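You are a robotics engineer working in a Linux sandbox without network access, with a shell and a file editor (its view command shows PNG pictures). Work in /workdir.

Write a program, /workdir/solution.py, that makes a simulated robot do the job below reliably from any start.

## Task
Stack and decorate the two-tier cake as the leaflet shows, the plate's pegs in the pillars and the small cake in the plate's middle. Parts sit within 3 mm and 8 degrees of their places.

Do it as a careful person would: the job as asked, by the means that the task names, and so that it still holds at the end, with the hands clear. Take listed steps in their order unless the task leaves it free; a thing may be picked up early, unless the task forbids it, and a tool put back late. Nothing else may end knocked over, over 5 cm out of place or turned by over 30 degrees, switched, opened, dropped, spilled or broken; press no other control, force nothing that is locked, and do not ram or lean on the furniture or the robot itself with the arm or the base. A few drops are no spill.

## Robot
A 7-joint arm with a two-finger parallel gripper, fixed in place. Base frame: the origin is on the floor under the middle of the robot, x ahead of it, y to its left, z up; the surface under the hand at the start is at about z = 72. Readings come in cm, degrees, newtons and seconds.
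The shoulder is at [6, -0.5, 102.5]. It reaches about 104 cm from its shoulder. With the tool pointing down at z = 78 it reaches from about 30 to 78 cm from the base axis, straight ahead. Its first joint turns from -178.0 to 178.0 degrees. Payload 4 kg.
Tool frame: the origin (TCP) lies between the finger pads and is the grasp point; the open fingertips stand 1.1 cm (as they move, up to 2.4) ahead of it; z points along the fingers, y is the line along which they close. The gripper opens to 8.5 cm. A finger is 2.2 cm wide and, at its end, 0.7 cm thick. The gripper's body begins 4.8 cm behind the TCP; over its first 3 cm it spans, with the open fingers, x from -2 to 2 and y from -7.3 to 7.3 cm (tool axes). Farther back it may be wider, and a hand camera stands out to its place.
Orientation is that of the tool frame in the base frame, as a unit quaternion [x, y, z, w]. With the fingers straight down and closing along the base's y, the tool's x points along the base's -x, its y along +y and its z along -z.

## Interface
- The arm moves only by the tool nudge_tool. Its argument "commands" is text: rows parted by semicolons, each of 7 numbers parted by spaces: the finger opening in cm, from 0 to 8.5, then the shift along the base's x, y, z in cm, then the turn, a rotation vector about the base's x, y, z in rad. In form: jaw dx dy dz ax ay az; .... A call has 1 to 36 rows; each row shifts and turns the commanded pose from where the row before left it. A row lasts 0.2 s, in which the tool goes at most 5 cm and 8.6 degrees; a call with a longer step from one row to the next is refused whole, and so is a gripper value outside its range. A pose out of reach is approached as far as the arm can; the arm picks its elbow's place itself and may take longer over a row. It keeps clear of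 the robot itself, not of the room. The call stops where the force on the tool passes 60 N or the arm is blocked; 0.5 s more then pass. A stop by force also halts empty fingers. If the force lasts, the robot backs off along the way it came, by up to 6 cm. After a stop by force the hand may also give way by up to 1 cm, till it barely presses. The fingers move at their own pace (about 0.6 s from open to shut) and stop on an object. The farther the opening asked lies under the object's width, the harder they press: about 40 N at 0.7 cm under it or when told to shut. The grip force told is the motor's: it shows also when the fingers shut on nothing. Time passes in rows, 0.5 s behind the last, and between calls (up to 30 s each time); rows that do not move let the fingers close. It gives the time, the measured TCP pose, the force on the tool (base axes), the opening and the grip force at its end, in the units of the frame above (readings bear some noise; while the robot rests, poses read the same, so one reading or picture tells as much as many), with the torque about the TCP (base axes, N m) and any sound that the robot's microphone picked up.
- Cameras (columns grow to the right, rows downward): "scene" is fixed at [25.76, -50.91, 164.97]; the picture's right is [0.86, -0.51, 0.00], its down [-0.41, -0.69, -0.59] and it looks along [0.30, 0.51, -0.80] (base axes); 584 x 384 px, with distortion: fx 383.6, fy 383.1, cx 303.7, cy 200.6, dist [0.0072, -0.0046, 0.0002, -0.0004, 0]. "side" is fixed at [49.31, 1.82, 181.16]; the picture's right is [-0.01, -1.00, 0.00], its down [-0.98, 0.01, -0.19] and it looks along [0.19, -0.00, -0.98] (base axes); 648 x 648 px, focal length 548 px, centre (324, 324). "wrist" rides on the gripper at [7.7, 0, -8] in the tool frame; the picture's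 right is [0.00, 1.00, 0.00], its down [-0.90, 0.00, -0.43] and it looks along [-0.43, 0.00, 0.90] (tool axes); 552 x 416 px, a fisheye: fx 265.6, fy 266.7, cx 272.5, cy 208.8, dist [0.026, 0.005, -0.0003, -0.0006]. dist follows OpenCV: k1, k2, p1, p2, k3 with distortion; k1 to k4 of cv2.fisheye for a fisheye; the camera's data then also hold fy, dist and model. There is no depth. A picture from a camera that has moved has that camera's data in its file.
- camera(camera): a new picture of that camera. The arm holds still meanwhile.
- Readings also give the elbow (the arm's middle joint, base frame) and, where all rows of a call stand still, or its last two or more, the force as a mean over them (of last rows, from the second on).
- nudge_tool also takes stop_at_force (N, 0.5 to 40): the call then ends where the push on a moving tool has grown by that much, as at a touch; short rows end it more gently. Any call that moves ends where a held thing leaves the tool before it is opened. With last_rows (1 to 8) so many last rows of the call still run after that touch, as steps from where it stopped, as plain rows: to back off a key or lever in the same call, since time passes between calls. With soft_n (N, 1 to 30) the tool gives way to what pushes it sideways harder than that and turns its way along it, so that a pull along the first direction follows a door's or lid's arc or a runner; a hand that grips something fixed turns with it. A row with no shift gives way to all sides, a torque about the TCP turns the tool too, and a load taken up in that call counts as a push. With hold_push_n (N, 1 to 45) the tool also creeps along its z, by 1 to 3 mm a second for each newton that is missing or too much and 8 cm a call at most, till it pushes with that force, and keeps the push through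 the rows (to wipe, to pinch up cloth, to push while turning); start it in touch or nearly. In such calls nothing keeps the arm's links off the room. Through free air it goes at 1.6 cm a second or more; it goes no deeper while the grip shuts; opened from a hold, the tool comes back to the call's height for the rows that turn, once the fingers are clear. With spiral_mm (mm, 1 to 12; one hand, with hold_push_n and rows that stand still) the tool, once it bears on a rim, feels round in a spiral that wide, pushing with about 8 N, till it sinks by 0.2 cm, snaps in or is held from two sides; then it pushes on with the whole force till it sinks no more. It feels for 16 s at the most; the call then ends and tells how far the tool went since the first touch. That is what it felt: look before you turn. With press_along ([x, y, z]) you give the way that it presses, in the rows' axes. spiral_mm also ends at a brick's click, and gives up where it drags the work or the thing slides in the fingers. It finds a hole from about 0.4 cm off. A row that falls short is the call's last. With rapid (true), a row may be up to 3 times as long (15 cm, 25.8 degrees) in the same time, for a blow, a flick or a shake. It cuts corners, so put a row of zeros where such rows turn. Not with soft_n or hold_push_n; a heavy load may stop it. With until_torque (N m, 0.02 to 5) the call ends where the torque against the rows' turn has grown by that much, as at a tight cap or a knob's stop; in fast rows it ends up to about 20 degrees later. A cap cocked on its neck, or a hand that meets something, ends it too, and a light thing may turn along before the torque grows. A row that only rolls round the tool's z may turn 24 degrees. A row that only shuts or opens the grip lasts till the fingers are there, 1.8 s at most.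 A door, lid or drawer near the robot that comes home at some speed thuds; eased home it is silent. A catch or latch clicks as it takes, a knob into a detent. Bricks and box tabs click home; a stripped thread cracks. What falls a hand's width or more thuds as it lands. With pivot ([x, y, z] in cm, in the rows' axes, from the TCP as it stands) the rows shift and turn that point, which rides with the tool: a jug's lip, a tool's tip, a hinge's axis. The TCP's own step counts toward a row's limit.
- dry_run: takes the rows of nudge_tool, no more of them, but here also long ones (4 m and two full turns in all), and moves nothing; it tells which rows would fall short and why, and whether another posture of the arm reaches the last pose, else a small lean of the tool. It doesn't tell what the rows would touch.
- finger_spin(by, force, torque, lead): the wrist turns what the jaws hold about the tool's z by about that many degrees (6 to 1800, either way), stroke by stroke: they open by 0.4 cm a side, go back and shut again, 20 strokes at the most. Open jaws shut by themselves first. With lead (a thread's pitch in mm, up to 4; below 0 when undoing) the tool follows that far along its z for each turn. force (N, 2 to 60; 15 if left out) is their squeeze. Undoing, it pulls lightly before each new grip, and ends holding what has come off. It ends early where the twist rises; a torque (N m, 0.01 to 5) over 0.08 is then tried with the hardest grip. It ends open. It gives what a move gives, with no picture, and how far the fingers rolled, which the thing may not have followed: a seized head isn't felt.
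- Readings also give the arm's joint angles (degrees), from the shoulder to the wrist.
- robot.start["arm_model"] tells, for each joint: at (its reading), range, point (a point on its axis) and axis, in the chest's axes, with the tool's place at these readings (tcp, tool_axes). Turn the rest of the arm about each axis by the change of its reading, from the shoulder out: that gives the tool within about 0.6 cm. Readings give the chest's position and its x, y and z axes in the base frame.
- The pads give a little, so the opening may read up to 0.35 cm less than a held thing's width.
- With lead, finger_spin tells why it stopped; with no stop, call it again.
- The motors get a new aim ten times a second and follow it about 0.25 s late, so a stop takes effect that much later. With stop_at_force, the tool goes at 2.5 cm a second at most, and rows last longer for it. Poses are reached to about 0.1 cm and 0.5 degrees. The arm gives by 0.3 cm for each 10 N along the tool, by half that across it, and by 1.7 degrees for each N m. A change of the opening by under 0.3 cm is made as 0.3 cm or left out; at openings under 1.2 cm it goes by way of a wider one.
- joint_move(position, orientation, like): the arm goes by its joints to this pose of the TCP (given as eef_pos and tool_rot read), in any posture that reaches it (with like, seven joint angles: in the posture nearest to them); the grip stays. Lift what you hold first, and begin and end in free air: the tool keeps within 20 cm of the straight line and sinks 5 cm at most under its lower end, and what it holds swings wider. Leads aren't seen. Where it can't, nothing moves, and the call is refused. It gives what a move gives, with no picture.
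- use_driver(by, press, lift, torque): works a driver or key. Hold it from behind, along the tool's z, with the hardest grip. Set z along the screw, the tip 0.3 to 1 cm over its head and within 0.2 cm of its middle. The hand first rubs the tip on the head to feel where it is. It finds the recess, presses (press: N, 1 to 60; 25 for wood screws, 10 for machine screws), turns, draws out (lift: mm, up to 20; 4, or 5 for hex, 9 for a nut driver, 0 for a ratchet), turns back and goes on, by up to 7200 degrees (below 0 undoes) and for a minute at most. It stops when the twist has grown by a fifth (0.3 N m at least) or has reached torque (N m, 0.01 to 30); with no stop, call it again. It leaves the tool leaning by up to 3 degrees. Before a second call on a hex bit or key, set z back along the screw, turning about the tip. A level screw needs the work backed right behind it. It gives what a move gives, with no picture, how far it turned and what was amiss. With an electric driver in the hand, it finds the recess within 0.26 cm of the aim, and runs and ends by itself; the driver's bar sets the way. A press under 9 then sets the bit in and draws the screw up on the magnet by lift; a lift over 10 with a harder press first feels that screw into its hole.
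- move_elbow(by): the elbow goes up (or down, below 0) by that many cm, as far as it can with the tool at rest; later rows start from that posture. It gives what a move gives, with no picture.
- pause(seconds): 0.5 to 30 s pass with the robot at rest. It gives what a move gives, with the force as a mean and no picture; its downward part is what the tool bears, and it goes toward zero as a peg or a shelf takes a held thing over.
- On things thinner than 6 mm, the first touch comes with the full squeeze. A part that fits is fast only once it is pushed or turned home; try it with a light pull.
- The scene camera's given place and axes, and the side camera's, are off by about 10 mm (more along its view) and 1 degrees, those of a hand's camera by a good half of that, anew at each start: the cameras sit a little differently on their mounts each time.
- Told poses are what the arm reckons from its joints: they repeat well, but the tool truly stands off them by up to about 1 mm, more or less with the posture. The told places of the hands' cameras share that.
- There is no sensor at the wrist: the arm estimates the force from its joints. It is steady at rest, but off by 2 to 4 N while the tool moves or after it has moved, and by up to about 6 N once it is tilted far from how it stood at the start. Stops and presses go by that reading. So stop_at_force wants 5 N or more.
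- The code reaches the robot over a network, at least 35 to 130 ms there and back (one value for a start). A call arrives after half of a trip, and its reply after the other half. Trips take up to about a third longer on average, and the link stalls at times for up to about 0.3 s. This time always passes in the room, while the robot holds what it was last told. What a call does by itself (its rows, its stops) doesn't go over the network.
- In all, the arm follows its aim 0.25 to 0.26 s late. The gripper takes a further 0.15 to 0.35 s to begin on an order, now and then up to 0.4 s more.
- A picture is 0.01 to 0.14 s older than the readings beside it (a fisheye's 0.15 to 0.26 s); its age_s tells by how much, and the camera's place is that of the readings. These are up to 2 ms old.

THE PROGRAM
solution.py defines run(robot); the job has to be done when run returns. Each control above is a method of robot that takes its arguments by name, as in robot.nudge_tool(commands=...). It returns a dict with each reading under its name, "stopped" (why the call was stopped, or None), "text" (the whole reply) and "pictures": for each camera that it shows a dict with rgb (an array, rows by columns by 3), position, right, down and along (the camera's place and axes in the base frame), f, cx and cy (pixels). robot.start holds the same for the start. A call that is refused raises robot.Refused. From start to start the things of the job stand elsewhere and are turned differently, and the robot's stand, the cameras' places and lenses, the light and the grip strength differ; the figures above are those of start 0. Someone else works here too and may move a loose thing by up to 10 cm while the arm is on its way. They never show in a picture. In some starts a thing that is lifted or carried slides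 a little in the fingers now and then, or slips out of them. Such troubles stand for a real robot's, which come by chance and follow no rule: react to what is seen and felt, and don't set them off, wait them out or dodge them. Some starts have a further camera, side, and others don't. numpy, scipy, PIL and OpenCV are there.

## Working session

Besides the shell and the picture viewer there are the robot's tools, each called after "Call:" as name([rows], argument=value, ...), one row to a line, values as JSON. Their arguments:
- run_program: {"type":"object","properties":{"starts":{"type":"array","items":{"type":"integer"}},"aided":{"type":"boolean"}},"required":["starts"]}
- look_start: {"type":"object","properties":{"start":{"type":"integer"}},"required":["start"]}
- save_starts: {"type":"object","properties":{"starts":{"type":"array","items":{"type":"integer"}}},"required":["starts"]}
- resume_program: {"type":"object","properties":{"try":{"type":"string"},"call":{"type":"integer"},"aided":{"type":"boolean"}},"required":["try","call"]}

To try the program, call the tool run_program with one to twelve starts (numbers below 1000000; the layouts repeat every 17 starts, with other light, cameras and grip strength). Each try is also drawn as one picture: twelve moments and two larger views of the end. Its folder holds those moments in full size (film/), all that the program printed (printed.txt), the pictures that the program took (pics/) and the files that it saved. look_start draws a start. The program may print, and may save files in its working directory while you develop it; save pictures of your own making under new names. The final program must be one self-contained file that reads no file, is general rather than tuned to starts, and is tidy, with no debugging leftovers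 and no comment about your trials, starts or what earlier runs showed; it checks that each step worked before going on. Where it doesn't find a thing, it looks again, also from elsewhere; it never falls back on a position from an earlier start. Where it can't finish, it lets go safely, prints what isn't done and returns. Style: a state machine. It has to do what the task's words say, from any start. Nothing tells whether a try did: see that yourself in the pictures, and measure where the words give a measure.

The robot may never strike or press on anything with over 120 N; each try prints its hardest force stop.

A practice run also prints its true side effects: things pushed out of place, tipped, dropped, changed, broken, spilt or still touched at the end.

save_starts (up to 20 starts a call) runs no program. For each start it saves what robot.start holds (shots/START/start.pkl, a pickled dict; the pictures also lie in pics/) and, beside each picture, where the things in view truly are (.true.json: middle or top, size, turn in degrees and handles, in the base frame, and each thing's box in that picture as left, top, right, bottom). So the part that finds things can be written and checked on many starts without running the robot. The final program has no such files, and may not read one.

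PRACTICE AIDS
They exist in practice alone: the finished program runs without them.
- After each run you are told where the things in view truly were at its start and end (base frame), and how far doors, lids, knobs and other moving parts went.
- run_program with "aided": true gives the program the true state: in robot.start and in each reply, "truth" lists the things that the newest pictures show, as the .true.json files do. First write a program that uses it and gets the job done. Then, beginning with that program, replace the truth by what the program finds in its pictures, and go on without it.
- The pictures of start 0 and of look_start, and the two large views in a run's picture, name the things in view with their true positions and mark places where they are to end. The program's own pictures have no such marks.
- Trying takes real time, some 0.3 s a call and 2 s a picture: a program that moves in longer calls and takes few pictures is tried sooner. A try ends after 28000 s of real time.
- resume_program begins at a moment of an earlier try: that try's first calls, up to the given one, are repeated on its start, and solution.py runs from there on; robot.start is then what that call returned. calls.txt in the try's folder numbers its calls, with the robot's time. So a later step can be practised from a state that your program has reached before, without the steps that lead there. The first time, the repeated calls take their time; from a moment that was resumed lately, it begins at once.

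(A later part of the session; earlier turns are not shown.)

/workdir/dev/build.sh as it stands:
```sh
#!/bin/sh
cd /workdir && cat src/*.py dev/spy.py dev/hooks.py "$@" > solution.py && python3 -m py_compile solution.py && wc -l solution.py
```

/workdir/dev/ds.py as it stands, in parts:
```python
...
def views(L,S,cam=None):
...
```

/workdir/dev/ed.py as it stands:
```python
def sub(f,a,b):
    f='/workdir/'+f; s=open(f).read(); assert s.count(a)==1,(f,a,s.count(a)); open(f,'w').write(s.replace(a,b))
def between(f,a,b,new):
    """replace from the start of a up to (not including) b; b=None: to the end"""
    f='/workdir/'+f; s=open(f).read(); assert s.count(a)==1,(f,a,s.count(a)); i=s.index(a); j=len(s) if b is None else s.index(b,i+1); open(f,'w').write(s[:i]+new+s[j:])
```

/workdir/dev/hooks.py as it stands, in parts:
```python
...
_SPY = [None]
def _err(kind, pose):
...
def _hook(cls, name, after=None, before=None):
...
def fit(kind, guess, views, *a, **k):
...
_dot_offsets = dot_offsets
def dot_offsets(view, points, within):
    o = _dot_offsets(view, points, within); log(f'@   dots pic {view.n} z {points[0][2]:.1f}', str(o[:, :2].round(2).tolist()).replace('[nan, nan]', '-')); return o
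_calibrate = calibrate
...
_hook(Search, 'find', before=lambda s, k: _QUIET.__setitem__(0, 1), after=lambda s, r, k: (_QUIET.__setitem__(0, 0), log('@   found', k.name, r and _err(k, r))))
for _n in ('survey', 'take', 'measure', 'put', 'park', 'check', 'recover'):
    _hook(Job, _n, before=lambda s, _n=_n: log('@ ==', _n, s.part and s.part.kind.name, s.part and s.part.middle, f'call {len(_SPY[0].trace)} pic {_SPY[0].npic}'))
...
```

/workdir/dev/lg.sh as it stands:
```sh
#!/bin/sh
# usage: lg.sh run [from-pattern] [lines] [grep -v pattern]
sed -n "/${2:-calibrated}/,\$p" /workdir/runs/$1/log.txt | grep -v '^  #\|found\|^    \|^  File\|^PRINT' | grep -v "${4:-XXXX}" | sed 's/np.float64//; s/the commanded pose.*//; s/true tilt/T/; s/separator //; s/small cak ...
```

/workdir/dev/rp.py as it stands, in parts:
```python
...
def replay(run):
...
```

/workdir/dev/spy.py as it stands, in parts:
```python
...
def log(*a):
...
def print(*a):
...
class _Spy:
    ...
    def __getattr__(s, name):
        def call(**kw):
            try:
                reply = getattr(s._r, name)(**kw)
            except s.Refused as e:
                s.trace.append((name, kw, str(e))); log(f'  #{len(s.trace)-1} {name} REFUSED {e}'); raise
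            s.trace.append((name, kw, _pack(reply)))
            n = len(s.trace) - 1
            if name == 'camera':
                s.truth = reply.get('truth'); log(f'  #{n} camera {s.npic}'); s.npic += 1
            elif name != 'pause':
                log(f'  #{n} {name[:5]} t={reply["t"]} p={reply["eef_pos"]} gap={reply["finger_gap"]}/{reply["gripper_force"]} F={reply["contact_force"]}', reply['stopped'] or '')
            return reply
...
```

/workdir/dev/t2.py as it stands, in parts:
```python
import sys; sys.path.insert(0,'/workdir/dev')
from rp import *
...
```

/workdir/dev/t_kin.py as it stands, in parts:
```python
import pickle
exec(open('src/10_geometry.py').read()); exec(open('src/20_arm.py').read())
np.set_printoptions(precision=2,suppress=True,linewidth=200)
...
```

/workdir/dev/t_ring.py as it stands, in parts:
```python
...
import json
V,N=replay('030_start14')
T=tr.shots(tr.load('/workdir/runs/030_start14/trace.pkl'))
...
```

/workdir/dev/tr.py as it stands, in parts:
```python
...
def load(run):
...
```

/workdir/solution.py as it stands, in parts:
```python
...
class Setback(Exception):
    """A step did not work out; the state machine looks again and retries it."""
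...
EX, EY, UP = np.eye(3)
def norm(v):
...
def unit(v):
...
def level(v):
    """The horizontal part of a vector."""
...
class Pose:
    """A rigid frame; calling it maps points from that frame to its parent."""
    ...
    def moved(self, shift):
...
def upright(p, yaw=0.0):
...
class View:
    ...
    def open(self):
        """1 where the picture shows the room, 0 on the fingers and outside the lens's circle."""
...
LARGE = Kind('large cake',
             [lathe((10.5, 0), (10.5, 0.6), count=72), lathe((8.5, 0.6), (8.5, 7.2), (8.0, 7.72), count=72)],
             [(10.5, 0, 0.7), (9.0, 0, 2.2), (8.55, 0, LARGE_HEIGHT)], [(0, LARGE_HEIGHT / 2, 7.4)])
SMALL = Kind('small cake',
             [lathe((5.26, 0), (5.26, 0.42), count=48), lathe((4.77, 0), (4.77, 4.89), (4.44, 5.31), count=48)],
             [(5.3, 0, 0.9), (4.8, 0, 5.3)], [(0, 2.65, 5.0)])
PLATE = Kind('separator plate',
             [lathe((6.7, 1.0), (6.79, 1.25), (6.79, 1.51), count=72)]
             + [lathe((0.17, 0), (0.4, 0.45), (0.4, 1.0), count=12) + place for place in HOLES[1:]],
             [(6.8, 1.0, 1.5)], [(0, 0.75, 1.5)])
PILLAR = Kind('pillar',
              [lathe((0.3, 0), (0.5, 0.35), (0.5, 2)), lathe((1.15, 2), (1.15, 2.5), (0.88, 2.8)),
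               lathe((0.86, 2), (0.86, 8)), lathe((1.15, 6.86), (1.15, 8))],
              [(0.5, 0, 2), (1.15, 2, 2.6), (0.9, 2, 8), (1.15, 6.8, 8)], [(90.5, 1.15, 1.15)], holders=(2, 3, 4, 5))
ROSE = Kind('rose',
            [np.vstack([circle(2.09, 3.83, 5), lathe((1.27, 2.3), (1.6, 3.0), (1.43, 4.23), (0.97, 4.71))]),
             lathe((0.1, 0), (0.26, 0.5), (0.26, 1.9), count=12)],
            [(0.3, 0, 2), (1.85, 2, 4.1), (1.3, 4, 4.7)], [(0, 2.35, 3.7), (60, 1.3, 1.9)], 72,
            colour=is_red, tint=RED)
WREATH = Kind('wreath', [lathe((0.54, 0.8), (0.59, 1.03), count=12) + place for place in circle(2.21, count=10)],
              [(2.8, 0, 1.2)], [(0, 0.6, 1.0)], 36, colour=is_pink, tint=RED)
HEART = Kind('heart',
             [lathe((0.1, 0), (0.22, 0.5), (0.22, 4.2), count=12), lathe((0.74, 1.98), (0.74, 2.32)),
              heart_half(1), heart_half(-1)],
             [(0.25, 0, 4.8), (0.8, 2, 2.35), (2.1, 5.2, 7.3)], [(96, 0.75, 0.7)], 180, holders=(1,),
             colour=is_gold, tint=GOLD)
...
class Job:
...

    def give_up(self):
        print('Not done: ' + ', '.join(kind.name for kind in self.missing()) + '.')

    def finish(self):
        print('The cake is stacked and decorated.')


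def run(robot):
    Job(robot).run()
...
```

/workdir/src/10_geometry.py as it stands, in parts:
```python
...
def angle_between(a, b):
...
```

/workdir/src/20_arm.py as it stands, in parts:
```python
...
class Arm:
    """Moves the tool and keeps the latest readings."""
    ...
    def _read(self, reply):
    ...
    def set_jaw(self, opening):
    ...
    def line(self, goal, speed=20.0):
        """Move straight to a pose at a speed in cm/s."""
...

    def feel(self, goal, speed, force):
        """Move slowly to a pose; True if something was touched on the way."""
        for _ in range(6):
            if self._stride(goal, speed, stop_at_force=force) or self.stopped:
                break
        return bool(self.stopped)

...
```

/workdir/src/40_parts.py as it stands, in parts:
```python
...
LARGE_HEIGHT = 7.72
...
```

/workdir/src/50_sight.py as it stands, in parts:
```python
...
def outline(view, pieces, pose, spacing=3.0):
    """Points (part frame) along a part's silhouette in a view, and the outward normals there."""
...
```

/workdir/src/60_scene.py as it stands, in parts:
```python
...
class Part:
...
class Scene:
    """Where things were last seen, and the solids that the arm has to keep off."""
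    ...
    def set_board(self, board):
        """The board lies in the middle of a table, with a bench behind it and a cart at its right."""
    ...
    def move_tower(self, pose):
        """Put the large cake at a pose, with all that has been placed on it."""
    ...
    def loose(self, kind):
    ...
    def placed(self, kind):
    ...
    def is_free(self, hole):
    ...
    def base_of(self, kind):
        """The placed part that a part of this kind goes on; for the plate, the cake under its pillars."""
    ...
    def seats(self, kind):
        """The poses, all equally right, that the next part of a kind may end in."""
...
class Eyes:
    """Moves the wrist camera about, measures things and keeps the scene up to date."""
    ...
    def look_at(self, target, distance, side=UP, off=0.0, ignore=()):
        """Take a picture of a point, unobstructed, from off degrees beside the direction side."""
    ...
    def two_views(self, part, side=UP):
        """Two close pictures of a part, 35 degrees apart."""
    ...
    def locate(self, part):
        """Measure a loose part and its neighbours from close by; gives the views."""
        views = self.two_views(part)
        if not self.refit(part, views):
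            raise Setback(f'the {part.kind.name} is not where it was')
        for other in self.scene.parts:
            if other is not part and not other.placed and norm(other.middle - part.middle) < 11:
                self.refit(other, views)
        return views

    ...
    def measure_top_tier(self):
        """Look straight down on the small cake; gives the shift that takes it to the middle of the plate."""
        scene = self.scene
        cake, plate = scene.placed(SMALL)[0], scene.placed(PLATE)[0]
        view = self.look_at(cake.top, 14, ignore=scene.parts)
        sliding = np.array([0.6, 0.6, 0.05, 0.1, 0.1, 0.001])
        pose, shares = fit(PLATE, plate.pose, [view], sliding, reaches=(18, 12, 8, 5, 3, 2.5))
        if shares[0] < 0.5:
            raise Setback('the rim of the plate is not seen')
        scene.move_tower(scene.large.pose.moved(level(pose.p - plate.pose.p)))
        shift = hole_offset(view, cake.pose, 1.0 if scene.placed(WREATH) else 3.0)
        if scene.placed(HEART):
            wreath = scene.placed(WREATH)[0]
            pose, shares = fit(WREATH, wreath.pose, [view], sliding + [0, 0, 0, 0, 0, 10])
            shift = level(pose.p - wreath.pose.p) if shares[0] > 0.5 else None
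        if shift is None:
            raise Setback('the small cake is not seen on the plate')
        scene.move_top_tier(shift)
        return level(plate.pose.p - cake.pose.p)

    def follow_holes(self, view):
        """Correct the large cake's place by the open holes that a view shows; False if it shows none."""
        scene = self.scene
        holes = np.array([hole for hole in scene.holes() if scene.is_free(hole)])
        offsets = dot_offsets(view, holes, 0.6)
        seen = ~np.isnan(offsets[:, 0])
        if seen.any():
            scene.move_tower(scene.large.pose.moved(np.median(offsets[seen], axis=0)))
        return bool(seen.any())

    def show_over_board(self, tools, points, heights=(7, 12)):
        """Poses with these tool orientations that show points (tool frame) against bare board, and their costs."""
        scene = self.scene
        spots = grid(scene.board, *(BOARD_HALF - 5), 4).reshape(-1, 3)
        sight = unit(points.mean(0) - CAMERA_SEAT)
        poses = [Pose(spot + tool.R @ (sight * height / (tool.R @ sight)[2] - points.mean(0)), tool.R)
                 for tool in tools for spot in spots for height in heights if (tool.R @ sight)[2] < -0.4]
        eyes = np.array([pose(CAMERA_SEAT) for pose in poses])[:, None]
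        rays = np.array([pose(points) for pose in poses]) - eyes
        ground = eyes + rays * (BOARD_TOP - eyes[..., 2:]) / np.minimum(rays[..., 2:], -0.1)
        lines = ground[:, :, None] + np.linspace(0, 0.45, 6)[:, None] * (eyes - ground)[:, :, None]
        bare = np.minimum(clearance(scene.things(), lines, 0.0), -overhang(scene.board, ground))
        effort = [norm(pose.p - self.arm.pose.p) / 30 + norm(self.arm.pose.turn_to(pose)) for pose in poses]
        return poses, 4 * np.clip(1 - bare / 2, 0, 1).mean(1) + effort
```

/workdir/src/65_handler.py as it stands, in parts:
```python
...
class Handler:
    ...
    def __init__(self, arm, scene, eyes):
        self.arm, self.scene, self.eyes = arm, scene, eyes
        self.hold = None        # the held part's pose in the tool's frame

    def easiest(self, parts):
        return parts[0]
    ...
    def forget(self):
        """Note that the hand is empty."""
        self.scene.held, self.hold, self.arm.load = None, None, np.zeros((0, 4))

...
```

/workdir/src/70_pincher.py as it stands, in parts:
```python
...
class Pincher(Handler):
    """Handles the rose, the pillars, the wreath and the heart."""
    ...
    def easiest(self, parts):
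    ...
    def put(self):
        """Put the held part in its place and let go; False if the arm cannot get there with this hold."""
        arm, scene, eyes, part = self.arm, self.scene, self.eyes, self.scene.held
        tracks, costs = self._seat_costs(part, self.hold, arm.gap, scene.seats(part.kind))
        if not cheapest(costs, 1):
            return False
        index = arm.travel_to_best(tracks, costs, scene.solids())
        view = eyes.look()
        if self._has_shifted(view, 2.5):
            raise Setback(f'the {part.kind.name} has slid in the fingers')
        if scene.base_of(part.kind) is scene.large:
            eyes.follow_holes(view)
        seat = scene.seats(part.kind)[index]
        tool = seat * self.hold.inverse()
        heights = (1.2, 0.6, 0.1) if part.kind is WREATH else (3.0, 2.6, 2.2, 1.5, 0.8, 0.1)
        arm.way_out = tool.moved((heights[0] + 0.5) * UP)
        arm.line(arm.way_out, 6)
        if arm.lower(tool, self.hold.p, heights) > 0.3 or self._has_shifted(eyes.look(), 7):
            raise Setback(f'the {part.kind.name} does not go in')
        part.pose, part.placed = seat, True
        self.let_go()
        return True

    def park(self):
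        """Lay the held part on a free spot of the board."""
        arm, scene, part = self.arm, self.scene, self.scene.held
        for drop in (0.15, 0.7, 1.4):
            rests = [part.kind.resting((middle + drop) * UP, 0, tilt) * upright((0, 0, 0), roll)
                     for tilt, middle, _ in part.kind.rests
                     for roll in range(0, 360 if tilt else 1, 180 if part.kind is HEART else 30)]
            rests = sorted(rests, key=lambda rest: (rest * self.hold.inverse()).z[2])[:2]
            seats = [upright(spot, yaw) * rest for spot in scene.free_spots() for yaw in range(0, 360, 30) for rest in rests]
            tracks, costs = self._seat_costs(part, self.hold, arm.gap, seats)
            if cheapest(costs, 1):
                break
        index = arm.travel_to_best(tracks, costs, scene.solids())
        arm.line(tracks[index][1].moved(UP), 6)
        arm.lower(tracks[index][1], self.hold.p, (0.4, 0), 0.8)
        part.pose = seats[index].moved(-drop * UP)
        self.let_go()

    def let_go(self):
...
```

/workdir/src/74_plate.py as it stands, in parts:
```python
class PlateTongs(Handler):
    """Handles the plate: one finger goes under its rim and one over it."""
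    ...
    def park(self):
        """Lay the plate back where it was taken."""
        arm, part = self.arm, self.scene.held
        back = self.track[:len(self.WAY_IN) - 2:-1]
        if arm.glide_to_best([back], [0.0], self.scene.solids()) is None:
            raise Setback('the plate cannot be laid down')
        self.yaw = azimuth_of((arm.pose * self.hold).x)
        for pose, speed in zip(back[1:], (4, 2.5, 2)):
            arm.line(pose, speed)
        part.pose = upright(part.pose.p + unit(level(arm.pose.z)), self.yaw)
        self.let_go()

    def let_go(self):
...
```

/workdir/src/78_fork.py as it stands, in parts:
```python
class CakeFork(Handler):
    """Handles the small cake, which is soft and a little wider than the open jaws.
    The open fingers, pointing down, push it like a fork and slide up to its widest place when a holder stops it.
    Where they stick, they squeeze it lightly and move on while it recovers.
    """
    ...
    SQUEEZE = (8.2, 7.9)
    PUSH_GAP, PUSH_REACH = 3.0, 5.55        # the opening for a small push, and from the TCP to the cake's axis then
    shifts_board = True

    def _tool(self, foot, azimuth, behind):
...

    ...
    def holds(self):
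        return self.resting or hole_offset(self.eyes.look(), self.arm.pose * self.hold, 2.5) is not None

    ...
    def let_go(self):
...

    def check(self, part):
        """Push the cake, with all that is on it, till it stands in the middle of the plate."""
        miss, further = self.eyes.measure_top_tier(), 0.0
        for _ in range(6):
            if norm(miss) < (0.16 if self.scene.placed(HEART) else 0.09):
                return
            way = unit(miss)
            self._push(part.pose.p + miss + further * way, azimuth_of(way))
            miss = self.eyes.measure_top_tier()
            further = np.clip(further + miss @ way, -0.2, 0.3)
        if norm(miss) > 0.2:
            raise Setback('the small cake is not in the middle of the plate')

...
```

```bash
cd /workdir && cat > src/90_job.py <<'E'


# ---------------------------------------------------------------------- the job

class Job:
    """The state machine: each state does its work and gives the next state, or None at the end."""
    ORDER = (ROSE, PILLAR, PLATE, SMALL, WREATH, HEART)
    PATIENCE = 10       # setbacks without progress after which the job is given up
    MOST_STEPS = 250

    def __init__(self, robot):
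        self.robot = robot
        self.arm, self.scene = Arm(robot), Scene()
        self.eyes = Eyes(self.arm, self.scene)
        tools = self.arm, self.scene, self.eyes
        self.handlers = {**dict.fromkeys(self.ORDER, Pincher(*tools)), PLATE: PlateTongs(*tools), SMALL: CakeFork(*tools)}
        self.part, self.to_place = None, True       # the part at hand, and whether it goes to its place or aside
        self.centred = True                         # nothing has touched the small cake since it was centred
        self.setbacks = self.attempts = 0

    @property
    def handler(self):
        return self.handlers[self.part.kind]

    def missing(self):
        """The kinds of parts that are not all placed, in the leaflet's order."""
        return [kind for kind in self.ORDER if len(self.scene.placed(kind)) < self.scene.WANTED[kind]]

    def run(self):
        state = self.survey
        for step in itertools.count():
            if step > self.MOST_STEPS or self.setbacks >= self.PATIENCE:
                state = self.give_up
            try:
                state = state()
            except (Setback, self.robot.Refused) as trouble:
                print(f'Setback: {trouble}.')
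                self.setbacks += 1
                state = self.recover
            if state is None:
                return

    def survey(self):
        """Look over the table, a second time from other places if a part is not found."""
        self.eyes.survey()
        if len(self.scene.parts) <= sum(self.scene.WANTED.values()):
            self.eyes.survey()
        return self.choose

    def choose(self):
        """Choose the next part by the leaflet, or one that is in its way."""
        if not self.centred and self.setbacks < 4:
            return self.centre
        if not self.missing():
            return self.finish
        kind = self.missing()[0]
        if not self.scene.loose(kind):
            raise Setback(f'no {kind.name} is seen')
        part = self.handlers[kind].easiest(self.scene.loose(kind))
        blockers = self.handlers[kind].blockers(part)
        self.part, self.to_place = (blockers[0], False) if blockers else (part, True)
        return self.take

    def take(self):
        self.attempts = 0
        self.handler.take(self.part, self.to_place)
        return self.measure

    def measure(self):
        """Find how the part sits in the hand."""
        self.attempts += 1
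        self.handler.measure()
        return self.put if self.to_place else self.park

    def put(self):
        self.centred &= not self.scene.placed(PLATE)
        return self.release if self.handler.put() else self.park

    def park(self):
        """Lay the part aside, to take it anew later."""
        self.setbacks += self.to_place
        self.handler.park()
        return self.release

    def release(self):
        self.handler.let_go()
        return self.check if self.part.placed else self.survey

    def check(self):
        self.handler.check(self.part)
        self.setbacks = 0
        return self.survey if self.part.kind is SMALL else self.choose

    def centre(self):
        self.handlers[SMALL].centre()
        self.centred = True
        return self.choose

    def recover(self):
        """Get the hand into free air; then go on with the part if it is still held, else look again."""
        if self.scene.held and self.handler.resting:
            return self.release
        self.arm.withdraw()
        if self.scene.held:
            if self.handler.holds():
                return self.measure if self.attempts < 4 else self.park
            self.handler.forget()
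        return self.survey

    def give_up(self):
        """Set down what is held, get the hand clear and tell what is left."""
        for step in (self.arm.withdraw, self._set_down, self._lower_and_open, self._stand_clear):
            try:
                step()
            except (Setback, self.robot.Refused) as trouble:
                print(f'Setback: {trouble}.')
        left = [kind.name for kind in self.missing()] + ['centring the small cake'] * (not self.centred)
        print('Not done: ' + ', '.join(left) + '.' if left else 'The cake is stacked and decorated.')

    def _set_down(self):
        if self.scene.held:
            if not self.handler.resting:
                self.handler.park()
            self.handler.let_go()

    def _lower_and_open(self):
        if self.scene.held:
            if not self.handler.resting:
                self.arm.feel(self.arm.aim.moved(-30 * UP), 2.5, 6)
            self.arm.set_jaw(self.arm.gap + 1.5)
            self.handler.forget()

    def _stand_clear(self):
        if self.scene.large:
            self.eyes.look_at(self.scene.large.top + 14 * UP, 22)

    def finish(self):
        return self.give_up


def run(robot):
    Job(robot).run()
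E
cat > /tmp/e.py <<'E'
import sys; sys.path.insert(0,'/workdir/dev')
from ed import *
f='src/90_job.py'
sub(f,'''    def finish(self):
        return self.give_up


''','''
''')
sub(f,'                state = self.give_up\n','                state = self.finish\n')
sub(f,'''    def give_up(self):
        """Set down what is held, get the hand clear and tell what is left."""''','''    def finish(self):
        """Set down what may still be held, get the hand clear and tell what is left undone."""''')
sub('src/20_arm.py','''    def feel(self''','''    def withdraw(self):
        """Go back to free air from the work at hand."""
        way_out, self.way_out = self.way_out, None
        if way_out:
            self.line(way_out, 4)

    def feel(self''')
f='src/65_handler.py'
sub(f,'''        self.hold = None        # the held part's pose in the tool's frame
''','''        self.hold = None        # the held part's pose in the tool's frame
        self.resting = False    # whether the held part stands on something
''')
sub(f,'''        self.scene.held, self.hold, self.arm.load = None, None, np.zeros((0, 4))''','''        self.scene.held, self.hold, self.resting, self.arm.load = None, None, False, np.zeros((0, 4))''')
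f='src/70_pincher.py'
sub(f,'''"""Put the held part in its place and let go; False''','''"""Put the held part in its place; False''')
sub(f,'''        part.pose, part.placed = seat, True
        self.let_go()
''','''        part.pose, part.placed, self.resting = seat, True, True
''')
sub(f,'''        part.pose = seats[index].moved(-drop * UP)
        self.let_go()
''','''        part.pose, self.resting = seats[index].moved(-drop * UP), True
''')
sub(f,'''        if scene.base_of(part.kind) is scene.large:
            eyes.follow_holes(view)
''','''        if scene.base_of(part.kind) is scene.large and not eyes.follow_holes(view):
            raise Setback('the holes of the large cake are not where they were')
''')
f='src/74_plate.py'
sub(f,'''        part.pose, part.placed = seat, True
        self.let_go()
''','''        part.pose, part.placed, self.resting = seat, True, True
''')
sub(f,'''        part.pose = upright(part.pose.p + unit(level(arm.pose.z)), self.yaw)
        self.let_go()
''','''        part.pose, self.resting = upright(part.pose.p + unit(level(arm.pose.z)), self.yaw), True
''')
f='src/78_fork.py'
sub(f,'    shifts_board = True\n','')
sub(f,"        return self.resting or hole_offset","        return hole_offset")
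sub(f,'''    def check(self, part):
        """Push the cake, with all that is on it, till it stands in the middle of the plate."""
        miss, further = self.eyes.measure_top_tier(), 0.0
''','''    def check(self, part):
        try:
            self.eyes.measure_top_tier()
        except Setback:
            part.placed = False
            raise

    def centre(self):
        """Push the cake, with all that is on it, till it stands in the middle of the plate."""
        part, further = self.scene.placed(SMALL)[0], 0.0
        miss = self.eyes.measure_top_tier()
''')
between('src/60_scene.py','''        if scene.placed(HEART):
            wreath =''','        if shift is None:','''        for wreath in scene.placed(WREATH):
            pose, shares = fit(WREATH, wreath.pose, [view], sliding + [0, 0, 0, 0, 0, 10])
            seen = level(pose.p - wreath.pose.p) if shares[0] > 0.5 else None
            if scene.placed(HEART):         # it covers the hole
                shift = seen
            elif seen is not None and shift is not None:
                wreath.pose = wreath.pose.moved(seen - shift)
''')
# dev
f='dev/spy.py'
sub(f,"        def call(**kw):\n","        def call(**kw):\n            if len(s.trace) > 2600: raise RuntimeError('call budget')\n")
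f='dev/hooks.py'
sub(f,"('survey', 'take', 'measure', 'put', 'park', 'check', 'recover')","('survey', 'take', 'measure', 'put', 'park', 'release', 'check', 'centre', 'recover', 'finish')")
sub(f,"def dot_offsets(view, points, within):\n    o = _dot_offsets(view, points, within);","def dot_offsets(view, points, within, *a):\n    o = _dot_offsets(view, points, within, *a); a or")
open('/workdir/dev/hooks.py','a').write('''
def _snap(job):
    sc = job.scene; n = sum(not isinstance(t[2], str) for t in _SPY[0].trace) - 1 + _BASE[0]
    _SPY[0].notes.append(('state', n, (sc.board.p, sc.board.R), [(p.kind.name, p.pose.p, p.pose.R, p.placed) for p in sc.parts], (job.eyes.camera.correction.p, job.eyes.camera.correction.R), job.eyes.camera.gain, job.centred))
    log('@ == choose at', n)
_BASE = [0]
_hook(Job, 'choose', before=_snap)
_hook(Eyes, 'measure_top_tier', after=lambda s, r: log('@   top tier miss', r[:2], _err(SMALL, s.scene.placed(SMALL)[0].pose), [(w.pose.p - s.scene.placed(SMALL)[0].pose.p)[:2] for w in s.scene.placed(WREATH)]))
_hook(CakeFork, '_push', before=lambda s, g, a: log('@   push to', g, round(a)))
_hook(CakeFork, '_stroke', before=lambda s, g: log('@   stroke', round(norm(g), 2)))
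''')
open('/workdir/dev/resume.py','w').write('''

# ---- development: go on from a saved state
def _resume(run, call):
    notes = _pickle.load(open(f'/workdir/runs/{run}/notes.pkl', 'rb'))
    first = _pickle.load(open(f'/workdir/runs/{run}/trace.pkl', 'rb'))[0][2]
    _, _, board, parts, corr, gain, centred = [n for n in notes if n[0] == 'state' and n[1] == call][0]
    kinds = {k.name: k for k in (LARGE, *Job.ORDER)}; init = Job.__init__; _BASE[0] = call
    def start(job, robot):
        robot.start = {**first, **robot.pause(seconds=0.5), 'arm_model': first['arm_model']}
        now, robot.start = robot.start, first; robot.trace[0] = ('start', {}, first)
        init(job, robot); job.arm._read(now); job.arm.aim = job.arm.pose; job.arm.jaw = min(now['finger_gap'], 8.5)
        sc = job.scene; sc.set_board(Pose(*board)); sc.unseen = []
        sc.parts = [Part(kinds[k], Pose(p, R), placed) for k, p, R, placed in parts]; sc.large = sc.parts[0]
        cam = job.eyes.camera; cam.correction = Pose(*corr); cam.gain = gain; cam.doubt = 0.25; job.centred = centred
        robot.notes.append(('cal', *corr)); log('@ calibrated before')
        def once(): del job.survey; return job.choose
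        job.survey = once
    Job.__init__ = start
''')
open('/workdir/dev/res.sh','w').write('''#!/bin/sh
# usage: res.sh run call
cd /workdir && echo "_resume('$1', $2)" > /tmp/res_args.py && sh dev/build.sh dev/resume.py /tmp/res_args.py
''')
E
python3 /tmp/e.py && sh dev/build.sh && python3 -m pyflakes solution.py 2>&1 | head
```

```text
2201 solution.py
python3.13: No module named pyflakes
```

Call:
run_program(starts=[4,1], aided=true)

```text
start 4: the program ran to its end; ended at 746 s after 448 calls; force stops 0; side effects: none; picture: runs/031_start4/film.png
truly, at the start (base frame, cm): large iced cake middle [64.9, 2.2, 76.8], turned 95.0 degrees; cake pillar middle [64.6, 15.9, 74.1], turned 74.0 degrees; cake pillar middle [67.9, 21.6, 74.1], turned -25.0 degrees; cake pillar middle [71.6, 21.5, 77.2], turned -89.0 degrees; cake pillar middle [47.2, 0.9, 74.1], turned 178.0 degrees; sugar rose middle [52.0, -12.4, 75.3], turned -89.0 degrees; separator plate middle [54.7, 31.0, 73.7], turned 114.0 degrees; small iced cake middle [52.6, -24.1, 75.6], turned 60.0 degrees; sugar wreath middle [70.8, -32.1, 73.6], turned 119.0 degrees; heart topper middle [68.9, -13.0, 73.7], turned 39.0 degrees; green prep board middle [62.4, 1.8, 73.6], turned -89.0 degrees
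truly, at the end (base frame, cm): large iced cake middle [64.9, 2.2, 76.8], turned 95.0 degrees; cake pillar middle [64.7, 16.0, 74.1], turned 74.0 degrees; cake pillar middle [55.3, 9.6, 74.1], turned -57.0 degrees; cake pillar middle [68.1, 5.9, 82.7], turned -130.0 degrees; cake pillar middle [68.6, -0.9, 82.7], turned 161.0 degrees; sugar rose middle [64.9, 2.2, 81.0], turned -91.0 degrees; separator plate middle [54.7, 31.0, 73.7], turned 114.0 degrees; small iced cake middle [52.6, -24.1, 75.6], turned 60.0 degrees; sugar wreath middle [70.8, -32.1, 73.6], turned 119.0 degrees; heart topper middle [68.9, -13.0, 73.7], turned 39.0 degrees; green prep board middle [62.4, 1.8, 73.6], turned -89.0 degrees; two-tier cake leaflet middle [98.0, 13.4, 100.6], turned -88.0 degrees; pasta roller crank middle [95.3, -24.5, 92.8], turned to -0.0 degrees (shut 0.0, open 360.0)
truly, parts that move: pasta roller crank turns from 0 (shut) to 360 (open) degrees: -0 at the start, -0 to -0 on the way, -0 at the end; pasta roller front roll turns from 0 (shut) to 360 (open) degrees: 0 at the start, 0 to 0 on the way, 0 at the end; pasta roller back roll turns from 0 (shut) to 360 (open) degrees: -0 at the start, -0 to -0 on the way, -0 at the end; cooking apple basket slides from 0 (shut) to 250 (open) mm: 0 at the start, 0 to 0 on the way, 0 at the end
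Setback: the holes of the large cake are not where they were.
Setback: the holes of the large cake are not where they were.
Setback: the holes of the large cake are not where they were.
Setback: the holes of the large cake are not where they were.
Setback: the holes of the large cake are not where they were.
Setback: the holes of the large cake are not where they were.
Setback: the holes of the large cake are not where they were.
Setback: the holes of the large cake are not where they were.
Not done: pillar, separator plate, small cake, wreath, heart.

start 1: the program ran to its end; ended at 556 s after 377 calls; force stops 0; side effects: none; picture: runs/031_start1/film.png
truly, at the start (base frame, cm): large iced cake middle [51.5, -5.3, 76.8], turned -92.0 degrees; cake pillar middle [59.1, 10.1, 74.1], turned 160.0 degrees; cake pillar middle [60.4, 19.5, 74.1], turned -151.0 degrees; cake pillar middle [56.8, 26.9, 74.1], turned 176.0 degrees; cake pillar middle [54.4, -21.0, 74.1], turned -43.0 degrees; sugar rose middle [45.2, -21.1, 75.3], turned 22.0 degrees; separator plate middle [43.4, 15.4, 73.7], turned -165.0 degrees; small iced cake middle [39.9, -37.8, 75.6], turned 95.0 degrees; sugar wreath middle [58.4, -35.8, 73.6], turned -177.0 degrees; heart topper middle [59.9, -23.0, 73.7], turned 75.0 degrees; sugared doughnut middle [52.8, -61.9, 88.8]; sugared doughnut middle [62.0, -62.1, 88.8]; doughnut tray middle [57.5, -68.0, 87.8], turned -90.0 degrees
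truly, at the end (base frame, cm): large iced cake middle [51.5, -5.3, 76.8], turned -92.0 degrees; cake pillar middle [54.8, -8.7, 82.7], turned 112.0 degrees; cake pillar middle [60.4, 19.5, 74.1], turned -151.0 degrees; cake pillar middle [53.1, 9.6, 74.1], turned 89.0 degrees; cake pillar middle [54.4, -21.0, 74.1], turned -43.0 degrees; sugar rose middle [51.5, -5.2, 81.0], turned 41.0 degrees; separator plate middle [43.4, 15.4, 73.7], turned -165.0 degrees; small iced cake middle [39.9, -37.8, 75.6], turned 95.0 degrees; sugar wreath middle [58.4, -35.8, 73.6], turned -177.0 degrees; heart topper middle [59.9, -23.0, 73.7], turned 75.0 degrees; green prep board middle [53.0, -5.3, 73.6], turned -92.0 degrees
truly, parts that move: pasta roller crank turns from 0 (shut) to 360 (open) degrees: -0 at the start, -0 to -0 on the way, -0 at the end; pasta roller front roll turns from 0 (shut) to 360 (open) degrees: 0 at the start, 0 to 0 on the way, 0 at the end; pasta roller back roll turns from 0 (shut) to 360 (open) degrees: -0 at the start, -0 to -0 on the way, -0 at the end
Setback: the holes of the large cake are not where they were.
Setback: the holes of the large cake are not where they were.
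Setback: the holes of the large cake are not where they were.
Setback: the holes of the large cake are not where they were.
Setback: the pillar has slid in the fingers.
Setback: the holes of the large cake are not where they were.
Setback: the holes of the large cake are not where they were.
Setback: the holes of the large cake are not where they were.
Not done: pillar, separator plate, small cake, wreath, heart.
```

```bash
cd /workdir; sh dev/lg.sh 031_start4 calibrated 400 | grep "dots\|SETB\|== put\|== park" | head -30;  sh dev/lg.sh 031_start1 calibrated 400 | grep "dots\|SETB\|== put\|== park\|drift" | head -30
```

```text
== put rose [52.01 -12.47 75.35] call 85 pic 17
dots pic 17 z 80.8 [[-0.0, -0.02], [-0.03, -0.03], -, -, [-0.03, -0.01]]
== put pillar [47.16 0.87 74.15] call 139 pic 25
dots pic 25 z 80.8 [[0.01, -0.03], [0.04, -0.02], -, -]
dots pic 27 z 86.8 [[0.07, 0.09]]
dots pic 28 z 86.8 [[0.01, 0.05]]
== put pillar [71.58 21.52 77.29] call 200 pic 33
dots pic 33 z 80.8 [-, -, [0.02, 0.09]]
dots pic 35 z 86.8 [[0.07, -0.09]]
dots pic 36 z 86.8 [[0.11, -0.05]]
== put pillar [67.89 21.63 74.15] call 257 pic 41
dots pic 41 z 80.8 [-, -]
SETBACK the holes of the large cake are not where they were
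== put pillar [67.89 21.63 74.15] call 273 pic 43
dots pic 43 z 80.8 [-, -]
SETBACK the holes of the large cake are not where they were
== put pillar [67.89 21.63 74.15] call 289 pic 45
dots pic 45 z 80.8 [-, -]
SETBACK the holes of the large cake are not where they were
== put pillar [67.89 21.63 74.15] call 305 pic 47
dots pic 47 z 80.8 [-, -]
SETBACK the holes of the large cake are not where they were
== park pillar [67.89 21.63 74.15] call 314 pic 48
== put pillar [53.19 13.69 74.15] call 375 pic 58
dots pic 58 z 80.8 [-, -]
SETBACK the holes of the large cake are not where they were
== put pillar [53.19 13.69 74.15] call 391 pic 60
dots pic 60 z 80.8 [-, -]
SETBACK the holes of the large cake are not where they were
== put pillar [53.19 13.69 74.15] call 407 pic 62
== put rose [45.19 -21.08 75.35] call 84 pic 17
drift 0.0
dots pic 17 z 80.8 [[0.01, -0.02], [-0.01, -0.02], -, -, [-0.0, -0.02]]
drift 0.0
== put pillar [59.05 10.08 74.15] call 136 pic 25
drift 0.0
dots pic 25 z 80.8 [-, [-0.04, 0.02], -, -]
drift 0.0
dots pic 27 z 86.8 [[0.14, 0.05]]
dots pic 28 z 86.8 [[0.14, -0.11]]
== put pillar [56.81 26.92 74.15] call 194 pic 33
drift 0.0
dots pic 33 z 80.8 [-, -, -]
SETBACK the holes of the large cake are not where they were
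== put pillar [56.81 26.92 74.15] call 209 pic 35
drift 0.0
dots pic 35 z 80.8 [-, -, -]
SETBACK the holes of the large cake are not where they were
== put pillar [56.81 26.92 74.15] call 223 pic 37
drift 0.0
dots pic 37 z 80.8 [-, -, -]
SETBACK the holes of the large cake are not where they were
== put pillar [56.81 26.92 74.15] call 237 pic 39
drift 0.0
dots pic 39 z 80.8 [-, -, -]
SETBACK the holes of the large cake are not where they were
== park pillar [56.81 26.92 74.15] call 245 pic 40
== put pillar [53.49 9.86 74.15] call 308 pic 50
drift 3.0
SETBACK the pillar has slid in the fingers
```

```bash
cd /workdir && python3 dev/tr.py 031_start4 "[33,41,58]" 3 0.8 && cp v/m.png v/a.png && python3 dev/tr.py 031_start1 "[25,33,52]" 3 0.8 && python3 -c "
import cv2,numpy as np
cv2.imwrite('v/m.png',np.vstack([cv2.imread('v/a.png'),cv2.imread('v/m.png')]))"
```

```text
(no output)
```

View /workdir/v/m.png

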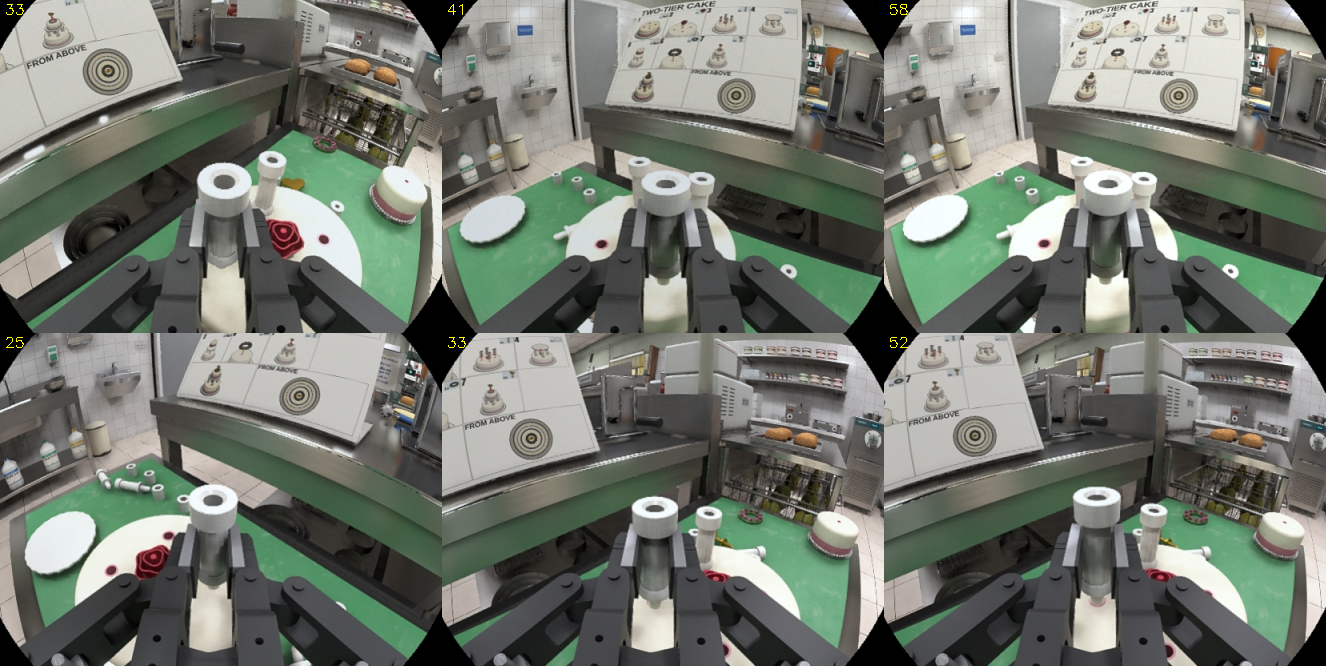

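```bash
cd /workdir && cat > dev/t_still.py <<'E'
from rp import *
import re
for run in ('031_start4','031_start1','030_start14'):
    V,N=replay(run); log=open(f'/workdir/runs/{run}/log.txt').read()
    m=re.search(r'calibrated.* at \[(.*?)\].*yaw (\S+) z (\S+)',log); c=np.array(m.group(1).split(),float)
    pose=upright([c[0],c[1],float(m.group(3))-LARGE_HEIGHT],float(m.group(2)))
    for k in sorted({int(x) for x in re.findall(r'dots pic (\d+) z 80',log)})[:6]:
        r=[fit(LARGE,pose.moved(s),[V[k]],np.array([.1,.1,.1,.3,.3,.001]),reaches=(4,2.5))[1][0] for s in ([0,0,0],[1,0,0],[0,1,0],[-1.5,-1.5,0],[3,0,0],[0,-3,0])]
        print(run,k,len(outline(V[k],LARGE.pieces,pose)[0]),np.array(r))
E
cd dev && python3 t_still.py
```

```text
031_start4 17 260 [0.88 0.12 0.05 0.09 0.02 0.04]
031_start4 25 91 [0.78 0.13 0.16 0.05 0.07 0.  ]
031_start4 33 92 [0.71 0.17 0.04 0.08 0.04 0.07]
031_start4 41 91 [0.57 0.17 0.01 0.14 0.1  0.01]
031_start4 43 90 [0.57 0.19 0.   0.11 0.11 0.  ]
031_start4 45 91 [0.54 0.2  0.02 0.12 0.1  0.03]
031_start1 17 246 [0.86 0.14 0.05 0.07 0.05 0.03]
031_start1 25 79 [0.86 0.15 0.01 0.06 0.09 0.08]
031_start1 33 79 [0.54 0.12 0.   0.08 0.05 0.01]
031_start1 35 79 [0.54 0.16 0.   0.07 0.06 0.01]
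031_start1 37 80 [0.55 0.15 0.   0.07 0.05 0.02]
031_start1 39 78 [0.53 0.16 0.   0.08 0.04 0.03]
030_start14 17 252 [0.89 0.15 0.07 0.05 0.11 0.06]
030_start14 25 86 [0.8  0.19 0.07 0.06 0.05 0.  ]
030_start14 33 88 [0.76 0.16 0.04 0.05 0.03 0.04]
030_start14 41 99 [0.7  0.23 0.02 0.04 0.06 0.02]
030_start14 53 98 [0.65 0.12 0.16 0.01 0.1  0.06]
```

```bash
cd /workdir && cat > /tmp/e.py <<'E'
import sys; sys.path.insert(0,'/workdir/dev')
from ed import *
between('src/60_scene.py','    def follow_holes(self','    def show_over_board','''    def follow_holes(self, view):
        """Correct the large cake's place by the open holes that a view shows from above."""
        scene = self.scene
        holes = [hole for hole in scene.holes() if scene.is_free(hole) and angle_between(view.pose.p - hole, UP) < 45]
        offsets = [offset for offset in dot_offsets(view, np.array(holes), 0.6) if not np.isnan(offset[0])] if holes else []
        if offsets:
            scene.move_tower(scene.large.pose.moved(np.median(offsets, axis=0)))

    def confirm_large_cake(self, view):
        self.follow_holes(view)
        if fit(LARGE, self.scene.large.pose, [view], np.array([0.1, 0.1, 0.1, 0.3, 0.3, 0.001]), reaches=(4, 2.5))[1][0] < 0.3:
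            raise Setback('the large cake is not where it was')

''')
sub('src/60_scene.py','''        views = self.two_views(part)
        if part.kind is PILLAR:
''','''        views = self.two_views(part)
        if part.kind in (ROSE, PILLAR):
            self.follow_holes(views[0])
        if part.kind is PILLAR:
''')
sub('src/70_pincher.py','''        if scene.base_of(part.kind) is scene.large and not eyes.follow_holes(view):
            raise Setback('the holes of the large cake are not where they were')
''','''        if scene.base_of(part.kind) is scene.large:
            eyes.confirm_large_cake(view)
''')
E
python3 /tmp/e.py && sh dev/build.sh
```

```text
2206 solution.py
```

Call:
run_program(starts=[4,1], aided=true)

```text
start 4: the program ran to its end; ended at 1190 s after 866 calls; force stops 0; side effects: none; picture: runs/032_start4/film.png
truly, at the start (base frame, cm): large iced cake middle [64.9, 2.2, 76.8], turned 95.0 degrees; cake pillar middle [64.6, 15.9, 74.1], turned 74.0 degrees; cake pillar middle [67.9, 21.6, 74.1], turned -25.0 degrees; cake pillar middle [71.6, 21.5, 77.2], turned -89.0 degrees; cake pillar middle [47.2, 0.9, 74.1], turned 178.0 degrees; sugar rose middle [52.0, -12.4, 75.3], turned -89.0 degrees; separator plate middle [54.7, 31.0, 73.7], turned 114.0 degrees; small iced cake middle [52.6, -24.1, 75.6], turned 60.0 degrees; sugar wreath middle [70.8, -32.1, 73.6], turned 119.0 degrees; heart topper middle [68.9, -13.0, 73.7], turned 39.0 degrees; green prep board middle [62.4, 1.8, 73.6], turned -89.0 degrees
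truly, at the end (base frame, cm): large iced cake middle [65.0, 2.4, 76.8], turned 95.0 degrees; cake pillar middle [61.3, 5.5, 82.7], turned 87.0 degrees; cake pillar middle [61.9, -1.3, 82.7], turned 98.0 degrees; cake pillar middle [68.1, 6.0, 82.7], turned -129.0 degrees; cake pillar middle [68.7, -0.8, 82.7], turned 163.0 degrees; sugar rose middle [65.0, 2.4, 81.0], turned -91.0 degrees; separator plate middle [65.0, 2.4, 86.4], turned 94.0 degrees; small iced cake middle [65.1, 2.4, 89.8], turned 67.0 degrees; sugar wreath middle [65.1, 2.3, 93.1], turned 143.0 degrees; heart topper middle [65.1, 2.4, 94.2], turned 4.0 degrees; two-tier cake leaflet middle [98.0, 13.4, 100.6], turned -88.0 degrees; green prep board middle [62.5, 2.1, 73.6], turned -89.0 degrees
truly, parts that move: pasta roller crank turns from 0 (shut) to 360 (open) degrees: -0 at the start, -0 to -0 on the way, -0 at the end; pasta roller front roll turns from 0 (shut) to 360 (open) degrees: 0 at the start, 0 to 0 on the way, 0 at the end; pasta roller back roll turns from 0 (shut) to 360 (open) degrees: -0 at the start, -0 to -0 on the way, -0 at the end; cooking apple basket slides from 0 (shut) to 250 (open) mm: 0 at the start, 0 to 0 on the way, 0 at the end
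Setback: the fingers missed the heart.
Setback: the fingers missed the heart.
The cake is stacked and decorated.

start 1: the program ran to its end; ended at 1272 s after 851 calls; force stops 0; side effects: none; picture: runs/032_start1/film.png
truly, at the start (base frame, cm): large iced cake middle [51.5, -5.3, 76.8], turned -92.0 degrees; cake pillar middle [59.1, 10.1, 74.1], turned 160.0 degrees; cake pillar middle [60.4, 19.5, 74.1], turned -151.0 degrees; cake pillar middle [56.8, 26.9, 74.1], turned 176.0 degrees; cake pillar middle [54.4, -21.0, 74.1], turned -43.0 degrees; sugar rose middle [45.2, -21.1, 75.3], turned 22.0 degrees; separator plate middle [43.4, 15.4, 73.7], turned -165.0 degrees; small iced cake middle [39.9, -37.8, 75.6], turned 95.0 degrees; sugar wreath middle [58.4, -35.8, 73.6], turned -177.0 degrees; heart topper middle [59.9, -23.0, 73.7], turned 75.0 degrees; sugared doughnut middle [52.8, -61.9, 88.8]; sugared doughnut middle [62.0, -62.1, 88.8]; doughnut tray middle [57.5, -68.0, 87.8], turned -90.0 degrees
truly, at the end (base frame, cm): large iced cake middle [51.5, -5.2, 76.8], turned -92.0 degrees; cake pillar middle [54.7, -8.7, 82.7], turned 111.0 degrees; cake pillar middle [48.0, -8.5, 82.7], turned 100.0 degrees; cake pillar middle [54.9, -1.9, 82.7], turned 10.0 degrees; cake pillar middle [48.1, -1.8, 82.7], turned 6.0 degrees; sugar rose middle [51.5, -5.2, 81.0], turned 46.0 degrees; separator plate middle [51.4, -5.3, 86.4], turned 178.0 degrees; small iced cake middle [48.0, -25.3, 75.6], turned 89.0 degrees; sugar wreath middle [58.4, -35.8, 73.6], turned -177.0 degrees; heart topper middle [59.9, -23.0, 73.7], turned 75.0 degrees; green prep board middle [53.0, -5.3, 73.6], turned -92.0 degrees; pasta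 roller crank middle [85.3, -29.5, 92.8], turned to -0.0 degrees (shut 0.0, open 360.0); two-tier cake leaflet middle [88.7, 8.3, 100.6], turned -92.0 degrees
truly, parts that move: pasta roller crank turns from 0 (shut) to 360 (open) degrees: -0 at the start, -0 to -0 on the way, -0 at the end; pasta roller front roll turns from 0 (shut) to 360 (open) degrees: 0 at the start, 0 to 0 on the way, 0 at the end; pasta roller back roll turns from 0 (shut) to 360 (open) degrees: -0 at the start, -0 to -0 on the way, -0 at the end; cooking apple basket slides from 0 (shut) to 250 (open) mm: 0 at the start, 0 to 0 on the way, 0 at the end
Setback: the pillar has slid in the fingers.
Setback: the small cake is not seen between the fingers.
Setback: the small cake is not seen between the fingers.
Setback: the small cake is not seen between the fingers.
Setback: the small cake is not seen between the fingers.
Setback: the small cake is not seen between the fingers.
Setback: the small cake is not seen between the fingers.
Setback: the small cake is not seen between the fingers.
Setback: the small cake is not seen between the fingers.
Setback: the small cake is not seen between the fingers.
Setback: the small cake is not seen between the fingers.
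Not done: small cake, wreath, heart.
```

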